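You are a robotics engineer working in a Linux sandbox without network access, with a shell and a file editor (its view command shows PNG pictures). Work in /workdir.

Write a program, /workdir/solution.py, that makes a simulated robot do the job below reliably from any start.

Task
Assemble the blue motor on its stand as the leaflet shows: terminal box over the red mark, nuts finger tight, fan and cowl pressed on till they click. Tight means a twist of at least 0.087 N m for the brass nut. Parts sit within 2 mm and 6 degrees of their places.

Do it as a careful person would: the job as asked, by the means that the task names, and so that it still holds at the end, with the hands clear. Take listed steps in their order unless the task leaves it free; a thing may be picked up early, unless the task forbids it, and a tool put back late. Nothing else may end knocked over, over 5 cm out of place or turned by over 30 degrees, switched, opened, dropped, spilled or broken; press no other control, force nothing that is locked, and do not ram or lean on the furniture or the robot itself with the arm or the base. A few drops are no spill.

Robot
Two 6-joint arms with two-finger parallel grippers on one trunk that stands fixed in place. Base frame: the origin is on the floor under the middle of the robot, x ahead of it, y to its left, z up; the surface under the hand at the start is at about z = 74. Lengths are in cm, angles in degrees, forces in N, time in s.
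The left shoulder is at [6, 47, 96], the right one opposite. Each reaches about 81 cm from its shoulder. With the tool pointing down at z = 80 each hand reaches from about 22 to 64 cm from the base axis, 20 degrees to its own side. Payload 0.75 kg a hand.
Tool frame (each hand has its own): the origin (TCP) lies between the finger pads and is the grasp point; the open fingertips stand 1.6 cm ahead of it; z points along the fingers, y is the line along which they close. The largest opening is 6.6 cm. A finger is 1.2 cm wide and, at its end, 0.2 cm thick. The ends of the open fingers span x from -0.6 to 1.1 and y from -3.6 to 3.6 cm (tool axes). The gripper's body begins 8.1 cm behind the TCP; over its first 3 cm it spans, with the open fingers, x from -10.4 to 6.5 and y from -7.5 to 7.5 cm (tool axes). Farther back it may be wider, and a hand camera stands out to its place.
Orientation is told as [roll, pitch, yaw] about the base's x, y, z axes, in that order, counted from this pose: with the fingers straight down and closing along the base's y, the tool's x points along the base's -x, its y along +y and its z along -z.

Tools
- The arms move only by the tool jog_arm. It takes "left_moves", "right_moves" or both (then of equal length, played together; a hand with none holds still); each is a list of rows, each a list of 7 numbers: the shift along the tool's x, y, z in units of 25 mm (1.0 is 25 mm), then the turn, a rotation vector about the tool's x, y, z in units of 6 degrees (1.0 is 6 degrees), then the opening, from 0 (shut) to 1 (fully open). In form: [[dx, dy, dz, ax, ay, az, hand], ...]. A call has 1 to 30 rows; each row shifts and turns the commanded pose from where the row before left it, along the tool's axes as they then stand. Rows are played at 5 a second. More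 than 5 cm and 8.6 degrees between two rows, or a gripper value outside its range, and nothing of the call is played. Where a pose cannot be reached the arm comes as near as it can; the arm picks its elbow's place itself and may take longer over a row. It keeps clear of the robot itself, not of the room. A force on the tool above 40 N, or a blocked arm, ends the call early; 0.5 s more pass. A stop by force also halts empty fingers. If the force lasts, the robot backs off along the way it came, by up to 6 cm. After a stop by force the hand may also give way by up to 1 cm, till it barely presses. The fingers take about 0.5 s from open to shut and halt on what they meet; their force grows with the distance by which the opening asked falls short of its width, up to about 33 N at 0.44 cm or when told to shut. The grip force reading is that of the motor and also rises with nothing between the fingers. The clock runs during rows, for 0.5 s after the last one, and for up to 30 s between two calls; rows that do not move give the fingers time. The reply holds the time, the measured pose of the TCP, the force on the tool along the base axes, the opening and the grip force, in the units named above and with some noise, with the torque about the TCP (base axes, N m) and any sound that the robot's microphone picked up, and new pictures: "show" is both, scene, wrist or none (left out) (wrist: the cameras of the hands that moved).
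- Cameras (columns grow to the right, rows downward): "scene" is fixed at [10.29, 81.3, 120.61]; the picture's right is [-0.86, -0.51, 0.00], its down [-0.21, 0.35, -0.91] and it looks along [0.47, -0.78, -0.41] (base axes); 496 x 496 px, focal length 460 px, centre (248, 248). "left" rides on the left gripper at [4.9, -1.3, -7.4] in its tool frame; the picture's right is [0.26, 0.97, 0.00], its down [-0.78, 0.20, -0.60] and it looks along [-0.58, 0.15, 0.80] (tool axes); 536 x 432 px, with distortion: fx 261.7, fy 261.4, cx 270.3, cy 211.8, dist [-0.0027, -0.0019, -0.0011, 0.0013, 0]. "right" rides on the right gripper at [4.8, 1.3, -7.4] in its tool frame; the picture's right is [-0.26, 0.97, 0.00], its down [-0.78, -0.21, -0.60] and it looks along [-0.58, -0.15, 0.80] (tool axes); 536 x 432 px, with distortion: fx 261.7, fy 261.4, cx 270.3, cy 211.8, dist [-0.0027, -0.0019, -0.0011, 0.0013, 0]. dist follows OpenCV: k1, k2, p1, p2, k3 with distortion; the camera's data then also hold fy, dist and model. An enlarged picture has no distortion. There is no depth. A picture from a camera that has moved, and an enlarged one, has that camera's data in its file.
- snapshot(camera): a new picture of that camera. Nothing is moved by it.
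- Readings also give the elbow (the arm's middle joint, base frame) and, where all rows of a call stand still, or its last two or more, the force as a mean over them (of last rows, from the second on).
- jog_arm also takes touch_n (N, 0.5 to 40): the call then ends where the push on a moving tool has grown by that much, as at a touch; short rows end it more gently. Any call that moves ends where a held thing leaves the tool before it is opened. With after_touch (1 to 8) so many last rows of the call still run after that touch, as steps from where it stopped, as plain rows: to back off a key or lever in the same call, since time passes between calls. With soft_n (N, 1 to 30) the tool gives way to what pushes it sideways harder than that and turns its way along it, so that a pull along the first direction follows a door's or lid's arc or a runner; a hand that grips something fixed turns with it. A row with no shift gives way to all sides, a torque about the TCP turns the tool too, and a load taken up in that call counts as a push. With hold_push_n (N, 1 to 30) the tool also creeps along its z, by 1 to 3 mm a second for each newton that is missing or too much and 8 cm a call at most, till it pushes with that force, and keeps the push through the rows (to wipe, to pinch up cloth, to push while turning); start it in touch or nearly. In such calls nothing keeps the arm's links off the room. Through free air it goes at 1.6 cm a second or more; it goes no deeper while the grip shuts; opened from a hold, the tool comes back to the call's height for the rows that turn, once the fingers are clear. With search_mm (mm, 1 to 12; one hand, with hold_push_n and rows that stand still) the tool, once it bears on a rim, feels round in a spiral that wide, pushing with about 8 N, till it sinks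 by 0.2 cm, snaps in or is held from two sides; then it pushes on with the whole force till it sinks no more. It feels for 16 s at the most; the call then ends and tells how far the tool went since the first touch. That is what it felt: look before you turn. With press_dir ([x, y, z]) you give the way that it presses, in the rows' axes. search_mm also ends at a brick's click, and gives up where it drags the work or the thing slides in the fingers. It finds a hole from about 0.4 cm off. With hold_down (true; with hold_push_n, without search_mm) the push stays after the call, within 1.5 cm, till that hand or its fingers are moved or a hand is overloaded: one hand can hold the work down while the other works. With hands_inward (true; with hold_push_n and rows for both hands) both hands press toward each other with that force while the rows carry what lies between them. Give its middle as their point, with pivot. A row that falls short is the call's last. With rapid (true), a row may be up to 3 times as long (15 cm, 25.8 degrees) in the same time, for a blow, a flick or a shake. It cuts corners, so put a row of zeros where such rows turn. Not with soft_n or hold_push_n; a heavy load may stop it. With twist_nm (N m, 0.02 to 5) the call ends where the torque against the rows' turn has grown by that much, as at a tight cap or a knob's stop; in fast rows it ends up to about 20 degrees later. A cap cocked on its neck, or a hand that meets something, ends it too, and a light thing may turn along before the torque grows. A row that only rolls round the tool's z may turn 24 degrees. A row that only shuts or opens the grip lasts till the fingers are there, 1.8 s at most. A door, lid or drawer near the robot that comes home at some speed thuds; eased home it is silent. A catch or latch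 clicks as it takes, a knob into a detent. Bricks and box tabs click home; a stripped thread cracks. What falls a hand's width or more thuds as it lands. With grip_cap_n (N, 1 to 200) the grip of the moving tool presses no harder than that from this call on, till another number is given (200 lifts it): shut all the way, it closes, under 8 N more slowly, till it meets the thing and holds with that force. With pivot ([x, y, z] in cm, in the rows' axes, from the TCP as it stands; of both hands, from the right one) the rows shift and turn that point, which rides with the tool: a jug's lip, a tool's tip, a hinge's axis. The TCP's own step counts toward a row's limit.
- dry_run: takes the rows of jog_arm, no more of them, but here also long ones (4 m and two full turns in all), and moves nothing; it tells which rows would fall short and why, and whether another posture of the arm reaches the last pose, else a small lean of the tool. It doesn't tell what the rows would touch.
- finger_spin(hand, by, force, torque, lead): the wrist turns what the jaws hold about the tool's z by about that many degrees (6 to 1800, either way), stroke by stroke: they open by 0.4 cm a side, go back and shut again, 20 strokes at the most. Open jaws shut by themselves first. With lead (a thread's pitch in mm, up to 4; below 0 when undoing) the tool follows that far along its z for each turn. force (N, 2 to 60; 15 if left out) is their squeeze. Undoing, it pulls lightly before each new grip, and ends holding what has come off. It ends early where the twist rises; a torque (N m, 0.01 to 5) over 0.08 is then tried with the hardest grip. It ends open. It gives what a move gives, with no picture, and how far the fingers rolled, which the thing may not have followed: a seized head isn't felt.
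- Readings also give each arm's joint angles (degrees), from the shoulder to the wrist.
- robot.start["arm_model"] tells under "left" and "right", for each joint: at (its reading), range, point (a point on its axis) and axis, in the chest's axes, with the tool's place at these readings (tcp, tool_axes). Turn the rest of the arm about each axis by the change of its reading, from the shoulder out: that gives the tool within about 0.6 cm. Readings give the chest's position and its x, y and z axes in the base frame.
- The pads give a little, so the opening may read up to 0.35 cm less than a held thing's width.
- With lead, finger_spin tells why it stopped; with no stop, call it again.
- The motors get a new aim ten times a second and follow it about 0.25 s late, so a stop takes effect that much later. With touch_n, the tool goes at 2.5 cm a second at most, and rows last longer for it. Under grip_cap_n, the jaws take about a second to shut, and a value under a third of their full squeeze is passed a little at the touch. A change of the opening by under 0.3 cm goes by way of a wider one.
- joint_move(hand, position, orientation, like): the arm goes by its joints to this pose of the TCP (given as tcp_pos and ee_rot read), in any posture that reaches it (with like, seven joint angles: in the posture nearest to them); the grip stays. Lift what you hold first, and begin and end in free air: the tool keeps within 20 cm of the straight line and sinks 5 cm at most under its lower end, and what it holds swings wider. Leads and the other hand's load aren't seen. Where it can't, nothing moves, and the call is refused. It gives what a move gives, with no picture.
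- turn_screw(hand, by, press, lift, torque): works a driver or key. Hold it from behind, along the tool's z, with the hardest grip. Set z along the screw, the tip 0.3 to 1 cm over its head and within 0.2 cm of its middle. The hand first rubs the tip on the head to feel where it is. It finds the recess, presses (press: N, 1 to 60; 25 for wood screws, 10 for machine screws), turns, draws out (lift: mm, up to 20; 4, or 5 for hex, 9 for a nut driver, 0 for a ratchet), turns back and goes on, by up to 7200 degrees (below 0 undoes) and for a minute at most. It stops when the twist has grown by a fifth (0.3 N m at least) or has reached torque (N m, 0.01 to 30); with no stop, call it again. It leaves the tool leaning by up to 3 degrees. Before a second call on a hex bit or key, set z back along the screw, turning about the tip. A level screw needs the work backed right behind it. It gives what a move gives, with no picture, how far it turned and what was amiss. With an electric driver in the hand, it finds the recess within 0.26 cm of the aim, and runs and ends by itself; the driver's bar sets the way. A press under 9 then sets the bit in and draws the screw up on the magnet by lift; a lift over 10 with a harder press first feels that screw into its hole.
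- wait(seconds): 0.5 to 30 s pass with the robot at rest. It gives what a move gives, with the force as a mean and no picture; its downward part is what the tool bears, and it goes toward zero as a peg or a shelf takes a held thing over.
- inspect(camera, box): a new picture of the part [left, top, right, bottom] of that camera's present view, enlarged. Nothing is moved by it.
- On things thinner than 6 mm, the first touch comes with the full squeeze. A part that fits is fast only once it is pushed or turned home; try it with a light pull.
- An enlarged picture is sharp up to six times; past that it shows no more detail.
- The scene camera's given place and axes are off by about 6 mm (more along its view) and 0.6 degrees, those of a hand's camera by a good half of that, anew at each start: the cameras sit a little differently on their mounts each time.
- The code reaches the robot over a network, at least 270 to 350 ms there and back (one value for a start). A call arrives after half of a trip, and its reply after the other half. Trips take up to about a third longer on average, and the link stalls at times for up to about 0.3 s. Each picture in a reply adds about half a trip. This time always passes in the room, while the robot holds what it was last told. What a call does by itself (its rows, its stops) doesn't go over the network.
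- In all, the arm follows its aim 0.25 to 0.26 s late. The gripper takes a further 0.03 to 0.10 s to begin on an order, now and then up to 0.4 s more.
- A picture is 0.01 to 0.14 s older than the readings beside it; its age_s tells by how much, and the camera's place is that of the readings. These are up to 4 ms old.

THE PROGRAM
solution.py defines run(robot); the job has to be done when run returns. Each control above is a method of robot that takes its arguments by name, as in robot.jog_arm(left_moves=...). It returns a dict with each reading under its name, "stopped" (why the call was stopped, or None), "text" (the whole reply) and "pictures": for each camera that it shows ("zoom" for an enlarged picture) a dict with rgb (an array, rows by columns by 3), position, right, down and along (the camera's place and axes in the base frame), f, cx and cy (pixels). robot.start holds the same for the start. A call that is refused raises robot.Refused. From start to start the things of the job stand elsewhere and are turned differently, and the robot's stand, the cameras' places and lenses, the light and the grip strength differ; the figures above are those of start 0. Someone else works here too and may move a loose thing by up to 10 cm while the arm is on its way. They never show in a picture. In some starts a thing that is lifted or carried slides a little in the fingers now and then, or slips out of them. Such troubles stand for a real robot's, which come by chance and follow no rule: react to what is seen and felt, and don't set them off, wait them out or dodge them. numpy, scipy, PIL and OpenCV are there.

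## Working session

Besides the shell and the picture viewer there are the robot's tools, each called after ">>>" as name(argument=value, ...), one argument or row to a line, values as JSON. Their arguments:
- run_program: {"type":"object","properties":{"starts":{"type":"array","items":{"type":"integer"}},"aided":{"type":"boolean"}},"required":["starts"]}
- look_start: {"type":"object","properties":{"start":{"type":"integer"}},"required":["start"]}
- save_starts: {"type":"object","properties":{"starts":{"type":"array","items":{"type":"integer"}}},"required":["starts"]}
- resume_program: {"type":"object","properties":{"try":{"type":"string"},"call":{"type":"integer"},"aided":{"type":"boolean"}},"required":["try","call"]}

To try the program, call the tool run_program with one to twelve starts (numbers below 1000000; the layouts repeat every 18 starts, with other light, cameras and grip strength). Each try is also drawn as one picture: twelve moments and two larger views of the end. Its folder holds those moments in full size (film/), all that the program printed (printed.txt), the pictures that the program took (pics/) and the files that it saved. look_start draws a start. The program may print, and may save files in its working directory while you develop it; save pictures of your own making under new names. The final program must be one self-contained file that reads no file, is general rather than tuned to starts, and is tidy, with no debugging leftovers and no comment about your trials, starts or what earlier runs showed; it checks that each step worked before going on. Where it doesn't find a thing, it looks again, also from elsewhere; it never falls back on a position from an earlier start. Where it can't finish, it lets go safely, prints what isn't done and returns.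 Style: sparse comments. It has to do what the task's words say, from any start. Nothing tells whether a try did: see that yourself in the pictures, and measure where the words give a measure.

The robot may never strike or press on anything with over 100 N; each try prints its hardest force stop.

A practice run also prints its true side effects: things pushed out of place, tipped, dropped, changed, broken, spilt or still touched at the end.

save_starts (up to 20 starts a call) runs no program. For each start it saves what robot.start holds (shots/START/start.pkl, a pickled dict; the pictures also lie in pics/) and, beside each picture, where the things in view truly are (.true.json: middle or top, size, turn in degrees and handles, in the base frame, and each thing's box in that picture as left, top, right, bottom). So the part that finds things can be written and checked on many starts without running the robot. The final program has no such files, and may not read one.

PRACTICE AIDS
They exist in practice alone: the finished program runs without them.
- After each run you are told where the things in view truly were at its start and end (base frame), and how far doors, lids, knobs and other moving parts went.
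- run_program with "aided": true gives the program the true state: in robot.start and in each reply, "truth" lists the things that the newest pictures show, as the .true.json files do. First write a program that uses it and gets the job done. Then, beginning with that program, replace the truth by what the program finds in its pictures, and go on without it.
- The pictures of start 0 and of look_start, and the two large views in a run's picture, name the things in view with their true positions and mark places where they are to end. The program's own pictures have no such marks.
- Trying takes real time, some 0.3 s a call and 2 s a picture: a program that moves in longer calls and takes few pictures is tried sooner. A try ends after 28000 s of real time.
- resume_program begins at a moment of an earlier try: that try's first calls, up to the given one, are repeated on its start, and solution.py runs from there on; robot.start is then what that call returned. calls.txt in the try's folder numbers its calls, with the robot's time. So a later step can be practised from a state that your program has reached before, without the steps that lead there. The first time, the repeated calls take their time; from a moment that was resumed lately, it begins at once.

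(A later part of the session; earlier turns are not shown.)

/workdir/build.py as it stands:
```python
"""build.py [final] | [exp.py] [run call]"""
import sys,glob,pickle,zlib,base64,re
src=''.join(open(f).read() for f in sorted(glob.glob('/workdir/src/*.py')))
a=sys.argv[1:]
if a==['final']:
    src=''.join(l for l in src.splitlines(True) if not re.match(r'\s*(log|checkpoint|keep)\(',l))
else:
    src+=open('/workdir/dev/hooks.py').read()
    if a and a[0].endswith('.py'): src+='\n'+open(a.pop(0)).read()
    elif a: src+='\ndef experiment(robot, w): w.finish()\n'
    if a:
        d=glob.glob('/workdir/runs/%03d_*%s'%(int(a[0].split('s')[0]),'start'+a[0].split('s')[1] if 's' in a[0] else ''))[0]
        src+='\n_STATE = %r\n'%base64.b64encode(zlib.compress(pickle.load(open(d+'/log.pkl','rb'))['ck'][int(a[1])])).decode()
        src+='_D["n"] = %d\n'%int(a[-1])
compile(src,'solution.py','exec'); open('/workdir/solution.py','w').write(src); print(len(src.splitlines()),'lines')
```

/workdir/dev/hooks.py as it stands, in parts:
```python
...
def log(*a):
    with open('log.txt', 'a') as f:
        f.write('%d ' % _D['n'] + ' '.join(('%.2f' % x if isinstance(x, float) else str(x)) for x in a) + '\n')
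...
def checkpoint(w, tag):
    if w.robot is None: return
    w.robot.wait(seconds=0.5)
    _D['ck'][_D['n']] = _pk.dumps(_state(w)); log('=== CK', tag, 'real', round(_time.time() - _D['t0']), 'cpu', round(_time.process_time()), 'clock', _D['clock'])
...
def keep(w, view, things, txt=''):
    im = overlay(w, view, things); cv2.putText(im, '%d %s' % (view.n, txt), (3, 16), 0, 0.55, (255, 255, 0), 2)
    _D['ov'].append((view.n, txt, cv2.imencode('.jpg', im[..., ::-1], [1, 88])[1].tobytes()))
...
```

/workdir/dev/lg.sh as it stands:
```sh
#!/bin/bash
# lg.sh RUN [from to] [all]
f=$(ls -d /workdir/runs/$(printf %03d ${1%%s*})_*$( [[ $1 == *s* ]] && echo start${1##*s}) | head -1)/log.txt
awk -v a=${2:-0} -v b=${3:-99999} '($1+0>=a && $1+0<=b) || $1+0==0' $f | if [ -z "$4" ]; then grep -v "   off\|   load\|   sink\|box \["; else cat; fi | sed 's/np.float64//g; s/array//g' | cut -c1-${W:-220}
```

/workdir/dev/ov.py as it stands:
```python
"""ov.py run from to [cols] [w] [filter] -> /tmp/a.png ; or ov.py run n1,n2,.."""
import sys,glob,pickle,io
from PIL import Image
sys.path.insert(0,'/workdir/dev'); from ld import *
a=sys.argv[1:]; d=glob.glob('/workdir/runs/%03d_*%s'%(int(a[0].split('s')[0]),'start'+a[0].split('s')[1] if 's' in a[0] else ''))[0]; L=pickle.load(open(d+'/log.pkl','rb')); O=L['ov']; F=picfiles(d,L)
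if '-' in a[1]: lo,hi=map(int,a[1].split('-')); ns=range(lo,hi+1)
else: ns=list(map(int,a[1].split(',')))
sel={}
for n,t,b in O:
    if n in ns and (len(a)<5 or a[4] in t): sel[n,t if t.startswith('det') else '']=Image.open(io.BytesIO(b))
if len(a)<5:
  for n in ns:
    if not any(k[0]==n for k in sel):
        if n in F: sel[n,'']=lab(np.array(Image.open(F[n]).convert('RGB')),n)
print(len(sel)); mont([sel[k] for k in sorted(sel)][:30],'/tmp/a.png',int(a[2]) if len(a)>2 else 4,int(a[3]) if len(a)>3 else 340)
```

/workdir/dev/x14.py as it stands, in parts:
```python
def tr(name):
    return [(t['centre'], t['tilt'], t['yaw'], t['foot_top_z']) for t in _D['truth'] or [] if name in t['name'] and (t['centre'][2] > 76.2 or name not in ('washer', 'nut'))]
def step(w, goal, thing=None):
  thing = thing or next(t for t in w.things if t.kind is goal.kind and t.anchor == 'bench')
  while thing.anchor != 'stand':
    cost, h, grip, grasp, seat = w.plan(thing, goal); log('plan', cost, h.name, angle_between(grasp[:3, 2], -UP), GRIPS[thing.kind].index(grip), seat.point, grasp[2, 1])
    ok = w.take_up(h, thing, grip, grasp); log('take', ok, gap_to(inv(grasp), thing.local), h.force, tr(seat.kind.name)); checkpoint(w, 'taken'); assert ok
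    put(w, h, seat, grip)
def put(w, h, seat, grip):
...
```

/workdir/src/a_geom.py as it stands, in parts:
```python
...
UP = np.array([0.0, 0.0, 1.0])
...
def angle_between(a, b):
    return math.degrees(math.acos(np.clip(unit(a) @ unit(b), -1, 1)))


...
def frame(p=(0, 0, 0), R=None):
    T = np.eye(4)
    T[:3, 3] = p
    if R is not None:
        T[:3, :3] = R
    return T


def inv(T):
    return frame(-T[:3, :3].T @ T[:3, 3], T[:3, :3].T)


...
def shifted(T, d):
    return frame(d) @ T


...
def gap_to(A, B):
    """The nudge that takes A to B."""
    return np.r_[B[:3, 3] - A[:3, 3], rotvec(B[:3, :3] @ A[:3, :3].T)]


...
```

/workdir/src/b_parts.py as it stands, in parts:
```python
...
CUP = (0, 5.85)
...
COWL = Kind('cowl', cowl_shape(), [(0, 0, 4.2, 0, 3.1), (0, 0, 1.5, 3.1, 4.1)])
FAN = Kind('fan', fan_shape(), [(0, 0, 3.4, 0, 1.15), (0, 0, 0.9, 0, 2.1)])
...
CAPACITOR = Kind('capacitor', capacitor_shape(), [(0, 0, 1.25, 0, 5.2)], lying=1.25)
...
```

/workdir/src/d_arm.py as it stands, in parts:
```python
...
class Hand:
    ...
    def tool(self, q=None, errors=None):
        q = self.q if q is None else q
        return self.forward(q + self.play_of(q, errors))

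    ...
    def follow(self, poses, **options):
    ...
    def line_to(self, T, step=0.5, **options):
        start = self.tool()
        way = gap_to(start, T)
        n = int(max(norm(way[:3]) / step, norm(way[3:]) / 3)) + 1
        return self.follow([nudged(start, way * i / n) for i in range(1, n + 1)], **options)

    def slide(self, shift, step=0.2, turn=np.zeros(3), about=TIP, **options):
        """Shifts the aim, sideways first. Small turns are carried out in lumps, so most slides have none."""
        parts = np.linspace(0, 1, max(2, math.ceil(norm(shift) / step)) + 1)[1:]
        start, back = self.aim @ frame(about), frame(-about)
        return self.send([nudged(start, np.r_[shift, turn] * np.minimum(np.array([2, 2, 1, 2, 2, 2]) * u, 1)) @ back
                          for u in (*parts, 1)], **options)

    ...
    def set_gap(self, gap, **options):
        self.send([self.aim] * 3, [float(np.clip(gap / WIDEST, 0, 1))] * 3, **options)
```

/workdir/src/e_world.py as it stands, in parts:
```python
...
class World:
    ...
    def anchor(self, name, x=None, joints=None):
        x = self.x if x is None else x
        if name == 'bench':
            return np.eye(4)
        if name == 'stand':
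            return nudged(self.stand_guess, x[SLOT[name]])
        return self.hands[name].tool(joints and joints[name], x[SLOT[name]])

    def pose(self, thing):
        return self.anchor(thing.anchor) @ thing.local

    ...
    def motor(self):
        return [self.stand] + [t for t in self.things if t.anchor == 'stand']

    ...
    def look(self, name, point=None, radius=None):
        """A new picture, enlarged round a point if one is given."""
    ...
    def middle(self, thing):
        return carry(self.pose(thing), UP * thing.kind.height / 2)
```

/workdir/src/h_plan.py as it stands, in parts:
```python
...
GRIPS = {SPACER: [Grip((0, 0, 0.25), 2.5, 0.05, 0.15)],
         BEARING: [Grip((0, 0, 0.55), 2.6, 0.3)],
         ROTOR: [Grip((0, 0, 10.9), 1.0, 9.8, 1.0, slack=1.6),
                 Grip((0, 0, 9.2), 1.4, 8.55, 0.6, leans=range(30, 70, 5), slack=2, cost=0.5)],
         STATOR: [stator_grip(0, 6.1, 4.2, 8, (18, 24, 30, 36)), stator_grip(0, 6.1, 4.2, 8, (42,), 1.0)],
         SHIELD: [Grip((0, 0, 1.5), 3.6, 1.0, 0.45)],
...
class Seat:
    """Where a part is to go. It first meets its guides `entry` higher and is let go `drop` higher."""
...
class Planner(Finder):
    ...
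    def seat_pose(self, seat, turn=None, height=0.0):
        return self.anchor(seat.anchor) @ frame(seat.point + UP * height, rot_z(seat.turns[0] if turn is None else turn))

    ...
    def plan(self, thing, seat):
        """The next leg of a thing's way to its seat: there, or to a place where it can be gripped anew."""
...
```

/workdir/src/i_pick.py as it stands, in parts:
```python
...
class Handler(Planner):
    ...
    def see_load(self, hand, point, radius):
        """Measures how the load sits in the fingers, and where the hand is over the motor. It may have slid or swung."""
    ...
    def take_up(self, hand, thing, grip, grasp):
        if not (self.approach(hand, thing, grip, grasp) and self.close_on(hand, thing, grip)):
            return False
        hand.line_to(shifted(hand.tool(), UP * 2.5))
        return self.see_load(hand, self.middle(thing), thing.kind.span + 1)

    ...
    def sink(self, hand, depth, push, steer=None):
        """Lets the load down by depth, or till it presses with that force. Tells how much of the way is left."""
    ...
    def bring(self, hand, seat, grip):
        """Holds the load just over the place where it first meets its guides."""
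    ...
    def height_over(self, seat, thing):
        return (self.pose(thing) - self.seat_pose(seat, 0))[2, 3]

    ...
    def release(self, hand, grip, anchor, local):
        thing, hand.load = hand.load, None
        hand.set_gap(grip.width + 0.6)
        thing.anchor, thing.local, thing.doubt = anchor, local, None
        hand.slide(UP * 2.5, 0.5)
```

View /tmp/a.png

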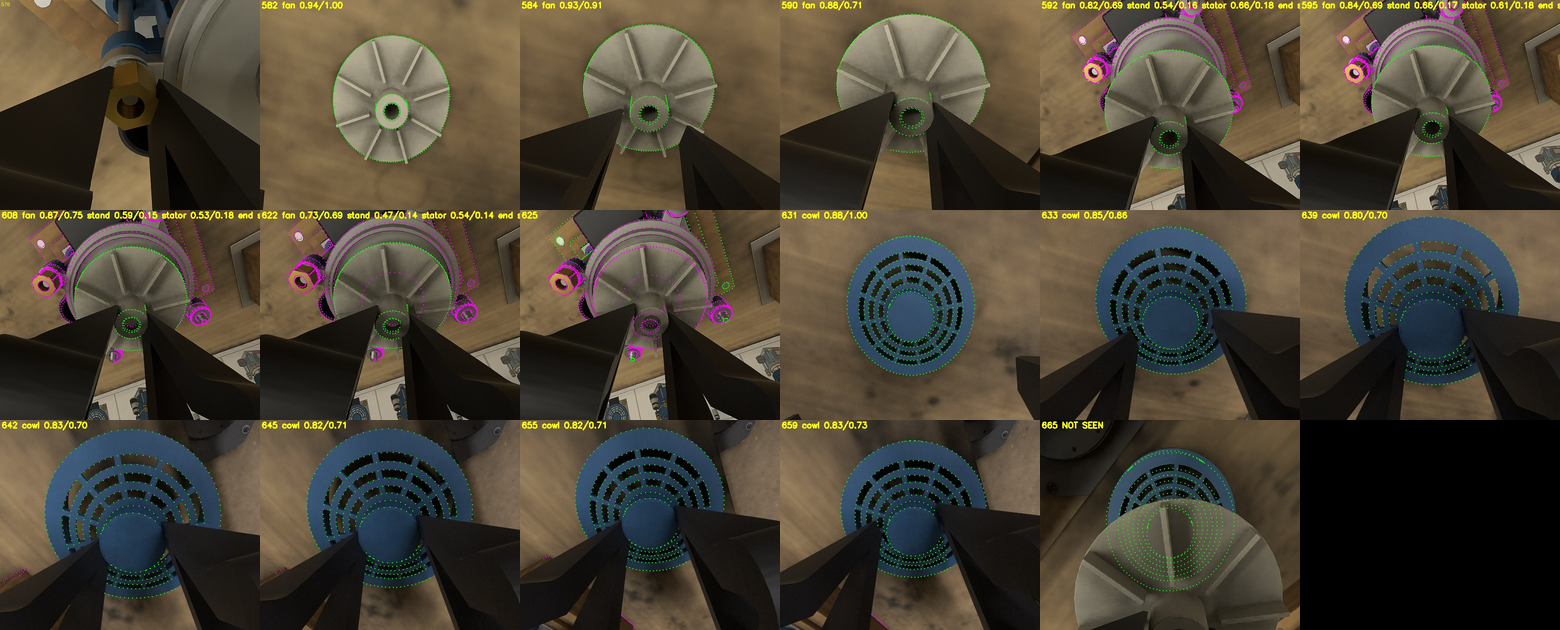

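```bash
cd /workdir
python - <<'EOF'
p='/workdir/src/i_pick.py'; s=open(p).read()
s=s.replace('''        hand.set_gap(grip.width + 0.6)
        thing.anchor, thing.local, thing.doubt = anchor, local, None
        hand.slide(UP * 2.5, 0.5)
''','''        hand.follow([hand.tool()])
        hand.set_gap(grip.width + 0.6)
        thing.anchor, thing.local, thing.doubt = anchor, local, None
        hand.line_to(shifted(hand.tool(), UP * 2.5))
''')
open(p,'w').write(s)
EOF
cat dev/steps.py > dev/x14.py; cat >> dev/x14.py <<'EOF'
def experiment(robot, w):
    h = w.hands['left']; thing = h.load
    w.release(h, GRIPS[FAN][0], 'stand', frame([0, 0, 8.42])); keep(w, w.look(h.name, w.middle(thing), 6), w.motor()); log(tr('fan'))
    for seat in (Seat(COWL, 7.2, 3),):
        thing = next(t for t in w.things if t.kind is seat.kind)
        while True:
            cost, h, grip, grasp, to = w.plan(thing, seat); log('plan', cost, h.name, angle_between(grasp[:3, 2], -UP), to.point)
            ok = w.take_up(h, thing, grip, grasp); log('take', ok, gap_to(inv(grasp), thing.local), tr(seat.kind.name)); assert ok
            if to is seat: break
            put(w, h, to, grip)
        turn = w.bring(h, seat, grip); checkpoint(w, 'hover'); axis = w.seat_pose(seat, 0)[:3, 3]; h.heard = ''
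        w.sink(h, w.height_over(seat, thing) + .3, 5, axis); w.see_load(h, w.middle(thing), 6); log('rest', w.height_over(seat, thing), tr(seat.kind.name)); checkpoint(w, 'rest')
        for i in range(12):
            if 'heard' in h.heard or h.force[2] > 30: break
            why = h.slide(-UP * .25); log('press', w.height_over(seat, thing), h.force, why)
        w.see_load(h, w.middle(thing), 6); log('pressed', w.height_over(seat, thing), tr(seat.kind.name))
        w.release(h, grip, 'stand', inv(w.anchor('stand')) @ w.pose(thing)); keep(w, w.look(h.name, w.middle(thing), 6), w.motor()); log(tr(seat.kind.name)); checkpoint(w, 'placed')
    step(w, Seat(CAPACITOR, 1.4, 2.1, 0, CUP))
EOF
python build.py dev/x14.py 44 609; dev/lg.sh 44 599 607 all
```

```text
1754 lines
599 === CK hover real 366 cpu 4 clock 1161.80
599    sink 2.32 [ 0.1 -0.6  1.9] [-0.01  0.04]
600    sink 2.15 [ 0.5 -1.3  2.5] [0.01 0.01]
601    sink 1.94 [ 0.  -1.1  4.4] [ 0.08 -0.06]
602    sink 1.62 [ 0.9 -2.3  2.4] [-0.05 -0.02]
603    sink 1.32 [ 0.  -1.   2.7] [-0.03 -0.04]
604    sink 0.79 [-2.2  1.   2.1] [-0.01 -0.03]
605    sink 0.63 [ 0.2 -0.4  2.7] [-0.03 -0.03]
606    sink 0.49 [-0.8 -0.3  4.5] [ 0.02 -0.05]
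607   ! jog_arm heard: snap
607    sink 0.36 [ 2.2 -2.4  9.7] [ 0.08 -0.12]
  File "solution.py", line 1707, in run
    experiment(r, w)
    ~~~~~~~~~~^^^^^^
  File "solution.py", line 1744, in experiment
    ok = w.take_up(h, thing, grip, grasp); log('take', ok, gap_to(inv(grasp), thing.local), tr(seat.kind.name)); assert ok
                                                                                                                        ^^
AssertionError
```

>>> resume_program(
  try="044_start4",
  call=609,
  aided=true,
)

```text
start 4: the program ran to its end; ended at 1421 s after 142 calls; force stops 0; side effects: none; picture: runs/045_start4/film.png
truly, at the start (base frame, cm): rotor middle [45.7, 30.3, 80.7], turned -137.0 degrees; spacer ring middle [32.2, 43.7, 75.9], turned -78.0 degrees; ball bearing middle [33.0, 37.7, 75.4], turned -78.0 degrees; ball bearing middle [34.2, 31.8, 75.4], turned -78.0 degrees; stator middle [45.7, -6.6, 77.3], turned 56.0 degrees; end shield middle [28.5, 10.2, 75.1], turned -34.0 degrees; run capacitor middle [28.4, -4.9, 76.6], turned 180.0 degrees; tie rod washer middle [35.7, 45.6, 76.0], turned -78.0 degrees; tie rod washer middle [36.7, 40.9, 76.0], turned -78.0 degrees; tie rod washer middle [37.6, 36.2, 76.0], turned -78.0 degrees; tie rod washer middle [38.6, 31.5, 76.0], turned -78.0 degrees; cooling fan middle [51.1, 41.8, 75.0], turned -102.0 degrees; fan cowl middle [54.4, -25.3, 76.1], turned -66.0 degrees; brass nut middle [27.9, 44.0, 75.5], turned -78.0 degrees; brass nut middle [28.8, 39.3, 75.5], turned -61.0 degrees; brass nut middle [29.8, 34.6, 75.5], turned -44.0 degrees
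truly, at the end (base frame, cm): rotor middle [44.6, 12.9, 81.5], turned -152.0 degrees; stator middle [43.7, 11.5, 81.4], turned -91.0 degrees; end shield middle [44.5, 12.9, 85.4], turned 0.0 degrees; run capacitor middle [44.5, 7.2, 82.2], turned 149.0 degrees; tie rod washer middle [48.2, 16.7, 85.4], turned -108.0 degrees; tie rod washer middle [40.8, 16.7, 85.4], turned -110.0 degrees; tie rod washer middle [40.8, 9.3, 85.4], turned -113.0 degrees; cooling fan middle [44.6, 12.9, 87.6], turned -150.0 degrees; fan cowl middle [44.5, 12.9, 87.4], turned -6.0 degrees; brass nut middle [27.9, 44.0, 75.5], turned -78.0 degrees; brass nut middle [28.9, 39.3, 75.5], turned -61.0 degrees; brass nut middle [29.9, 34.6, 75.5], turned -44.0 degrees; brass nut middle [40.9, 9.3, 86.0], turned -43.0 degrees; motor flange middle [44.6, 13.0, 81.8], turned -90.0 degrees; rotor block middle [53.6, 28.0, 76.6], turned -90.0 degrees; new brush unit middle [31.5, -43.8, 75.6], turned -82.0 degrees
```

```bash
cd /workdir && W=170 dev/lg.sh 45 640 9999 all | grep -v "sees\|   off\|   load"; python dev/ov.py 45 576-999 6 260
```

```text
641   fit right cowl 0.82/0.71 d [-0.    0.   -0.    0.02 -0.    0.01]
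644 === CK hover real 157 cpu 3 clock 1240.40
644    sink 0.53 [ -4.9 -11.1   1.2] [-0.05 -0.06]
645    sink 0.20 [ -4.4 -11.3   0.6] [-0.   -0.02]
646    sink 0.02 [-3.  -7.   1.3] [0.03 0.06]
646    sink 0.52 [-3.  -7.   1.3] [26.41  6.06]
647    sink 0.39 [-1.7 -2.5  5.1] [26.5   6.19]
648    sink 0.38 [-2.2 -2.3  6.3] [26.52  6.23]
649    sink 0.34 [-0.6  0.3  7.4] [26.55  6.34]
650    sink 0.33 [-1.  -2.   8.4] [26.55  6.36]
651   fit right cowl 0.82/0.70 d [-0.   -0.02 -0.01 -0.33 -0.25  0.06]
651 thread True [ 0.28  0.48 -0.2  -0.14 -0.03  0.53] [([27.0, 6.4, 76.1], 0, -19.0, [74.0, 78.1])]
652 === CK down real 169 cpu 4 clock 1252.20
656   fit right cowl 0.29/0.85 d [-0.09 -0.2  -0.08 -3.26  0.08 -0.01]
656 placed [-0.09 -0.2  -0.08 -3.26  0.08 -0.01] [([27.0, 6.4, 76.1], 0, -19.0, [74.0, 78.1])]
657 === CK placed real 175 cpu 4 clock 1259.60
657 plan 0.10 left 0.00 [0.  0.  7.2]
662   fit left cowl 0.88/1.00 d [ 0.3   0.5  -0.1  -0.11 -0.11  0.12]
664   fit left cowl 0.85/0.89 d [-0.02 -0.07 -0.01 -0.1   0.1   0.81]
674 gap 2.90 for 3.00
676   fit left cowl 0.86/0.74 d [ 0.01 -0.03 -0.03  0.    0.19  0.01]
676 take True [-0.01 -0.01  0.02  0.33  0.41 -0.22] [([27.1, 6.4, 78.4], 0, -20.0, [76.4, 80.5])]
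676 bring 0.10 240
678   fit left cowl 0.85/0.74 stand 0.59/0.13 stator 0.70/0.12 end sh 0.70/0.16 nut 0.56/0.69 washer 0.73/0.24 washer 0.98/0.76 d [ 0.07 -0.03  0.   -0.07 -0.2  -0.04]
681   fit left cowl 0.82/0.74 stand 0.58/0.13 stator 0.75/0.12 end sh 0.78/0.14 nut 0.48/0.54 washer 0.86/0.21 washer 0.94/0.80 d [-0.    0.01 -0.01  0.08 -0.06  0.09]
685 === CK hover real 213 cpu 7 clock 1314.60
685    sink 3.45 [ 3.  -3.8  2. ] [-0.06  0.01]
686    sink 3.19 [ 3.2 -3.7  1.2] [-0.07  0.06]
687    sink 3.00 [ 1.5 -2.9  0.5] [-0.02  0.01]
688    sink 2.87 [ 0.2 -0.2  1. ] [-0.   -0.04]
689    sink 2.66 [ 1.6 -1.2  2.4] [ 0.03 -0.02]
690    sink 2.42 [ 1.5 -1.7  1.6] [ 0.04 -0.01]
691    sink 1.92 [-0.4  1.2  1.8] [-0.08  0.12]
692    sink 1.69 [-2.   2.3  1. ] [-0.06  0.09]
693    sink 1.50 [-0.1  1.   2. ] [0.02 0.  ]
694    sink 1.31 [1.2 0.1 2.4] [ 0.13 -0.06]
695    sink 0.92 [ 0.7 -1.6  1. ] [ 0.03 -0.04]
696    sink 0.65 [ 1.5 -1.1  1.8] [0.01 0.01]
697    sink 0.34 [ 1.5 -1.8  2.4] [-0.04 -0.1 ]
698   ! jog_arm heard: snap
698    sink 0.17 [ 2.9 -2.4  6.6] [ 0.03 -0.15]
699    sink 0.17 [ 2.  -1.6  7.7] [ 0.03 -0.15]
700   fit left cowl 0.88/0.74 stand 0.63/0.09 stator 0.72/0.08 end sh 0.74/0.12 nut 0.58/0.83 washer 0.93/0.24 washer 0.68/0.14 washer 0.99/0.27 d [-0.05  0.04 -0.01  0.5
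700 rest -0.12 [([44.5, 12.9, 87.4], 0, -6.0, [85.3, 89.4])]
701 === CK rest real 251 cpu 8 clock 1338.60
702   fit left cowl 0.88/0.74 stand 0.63/0.09 stator 0.70/0.09 end sh 0.76/0.12 nut 0.59/0.84 washer 0.93/0.24 washer 0.59/0.14 washer 0.95/0.29 d [-0.    0.   -0.    0.0
702 pressed -0.11 [([44.5, 12.9, 87.4], 0, -6.0, [85.3, 89.4])]
706 [([44.5, 12.9, 87.4], 0, -6.0, [85.3, 89.4])]
707 === CK placed real 266 cpu 9 clock 1347.70
707 plan 1.06 left 0.00 0 [0.   5.85 1.4 ] 0.00
710   fit left capaci 0.99/1.00 d [-0.15 -0.06  0.01 -0.12  0.04  0.08]
712   fit left capaci 0.98/1.00 d [-0.05 -0.02  0.03 -0.1  -0.02 -0.02]
724 gap 2.34 for 2.50
726   fit left capaci 0.91/0.75 d [ 0.06 -0.05 -0.01 -0.09 -0.21 -0.01]
726 take True [ 0.05  0.02 -0.2  -0.04  0.85 -0.06] [ 1.4 -3.1 -5.2] [([28.4, -4.9, 79.0], 0, 180.0, [76.4, 81.6])]
727 === CK taken real 285 cpu 10 clock 1380.60
727 bring 1.25 150
729   fit left capaci 0.93/0.38 cowl 0.82/0.24 nut 0.62/0.48 washer 0.77/0.05 d [ 0.02  0.04  0.03  0.72  0.05 -0.14]
731   fit left capaci 0.90/0.28 cowl 0.82/0.23 nut 0.62/0.46 washer 0.66/0.05 d [-0.01 -0.03 -0.   -0.46 -0.   -0.05]
736 === CK hover real 299 cpu 12 clock 1397.80
736    sink 0.45 [-2.   2.6  1. ] [-0.01  0.01]
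737    sink 0.38 [ 1.7 -1.6  2.4] [ 0.11 -0.15]
738    sink 0.10 [ 2.2 -2.1  6.6] [-0.03 -0.09]
739    sink -0.29 [ 0.7 -1.4  1. ] [-0.06 -0.02]
739    sink 2.01 [ 0.7 -1.4  1. ] [44.13  7.29]
740    sink 1.80 [-0.6 -0.8  2.1] [44.16  7.23]
741    sink 1.35 [ 0.1 -1.2  2.7] [44.15  7.24]
742    sink 1.01 [ 1.  -0.6  2.9] [44.14  7.22]
743    sink 0.60 [-2.6  0.9  7.2] [44.15  7.23]
744    sink 0.59 [ 1.9 -1.9  9. ] [44.16  7.21]
745 thread True [-0.    0.    0.13 -0.58  0.29 -0.45] [([44.5, 7.2, 82.2], 0, 149.0, [79.6, 84.8])]
746 === CK down real 329 cpu 12 clock 1412.80
750   fit left capaci 0.95/0.18 cowl 0.84/0.25 nut 0.56/0.44 d [ 0.01 -0.02  0.07  0.09 -0.13  0.  ]
750 placed [-0.    0.02  0.07 -0.09  0.13  0.  ] [([44.5, 7.2, 82.2], 0, 149.0, [79.6, 84.8])]
751 === CK placed real 338 cpu 13 clock 1420.40
751 END real 338 cpu 13 clock 1420.40
23
```

View /tmp/a.png

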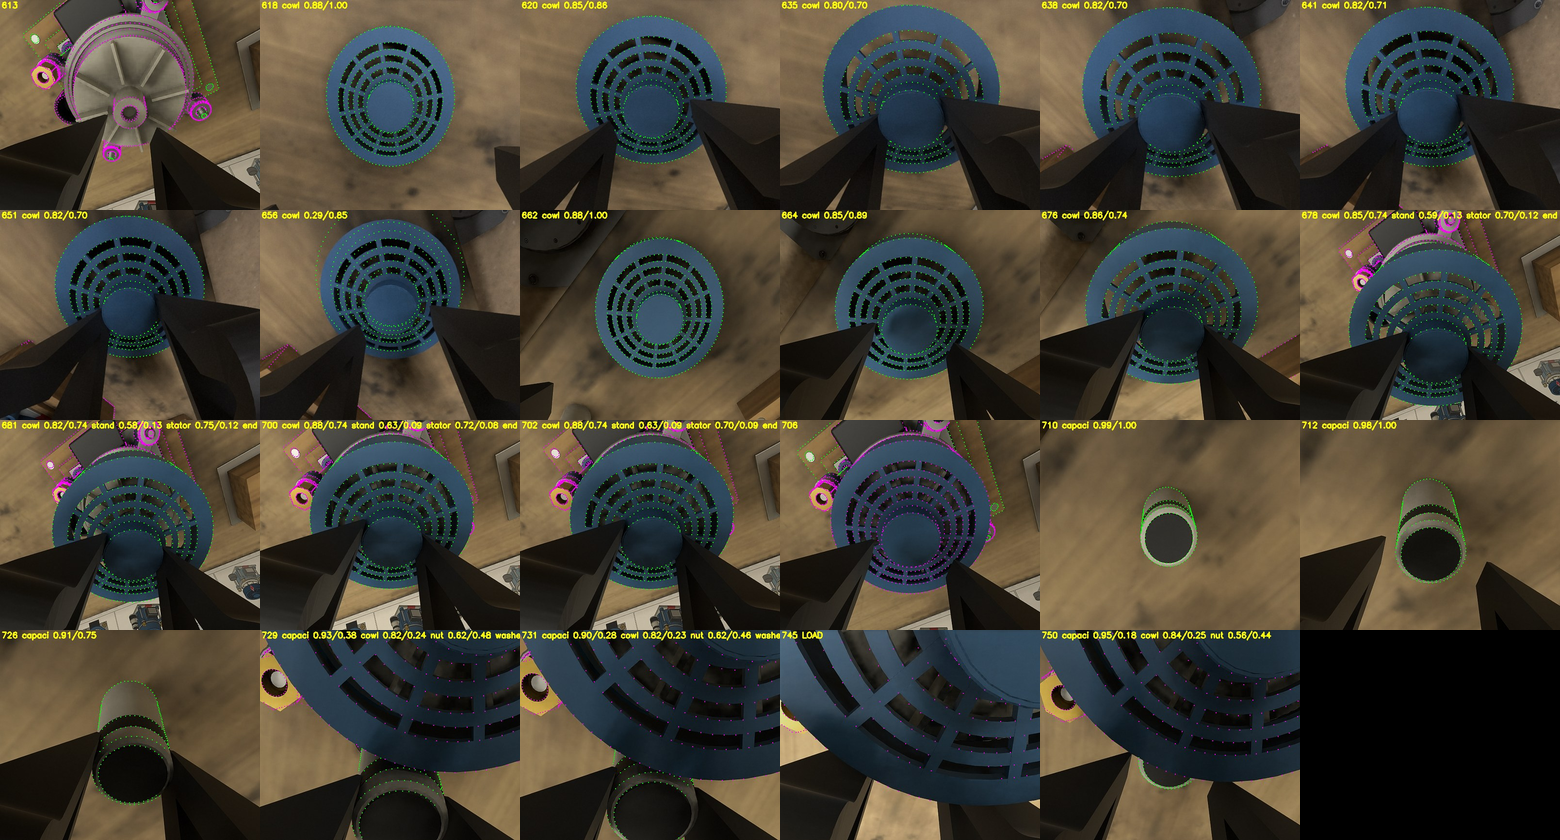

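```bash
cd /workdir
grep -h "left the tool" runs/*/log.txt | head -2 | cut -c1-260; grep -ho "heard: .*" runs/*/log.txt | sort | uniq -c; ls -l --time-style=full-iso runs/007_*/log.pkl runs/007_*/pics/001* | cut -c30-; cp -r src /tmp/src_045
```

```text
170   ! jog_arm stopped in row 7 (left hand): the held thing left the tool; the commanded pose is now the measured one
<run_path>.Trouble: the left arm stopped: stopped in row 7 (left hand): the held thing left the tool; the commanded pose is now the measured one
      1 heard: pop
      2 heard: snap
359 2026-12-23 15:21:19.281843757 +0000 runs/007_start0/log.pkl
273 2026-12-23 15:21:19.968107110 +0000 runs/007_start10/log.pkl
888 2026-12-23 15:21:27.260252032 +0000 runs/007_start4/log.pklls: cannot access 'runs/007_*/pics/001*': No such file or directory
```

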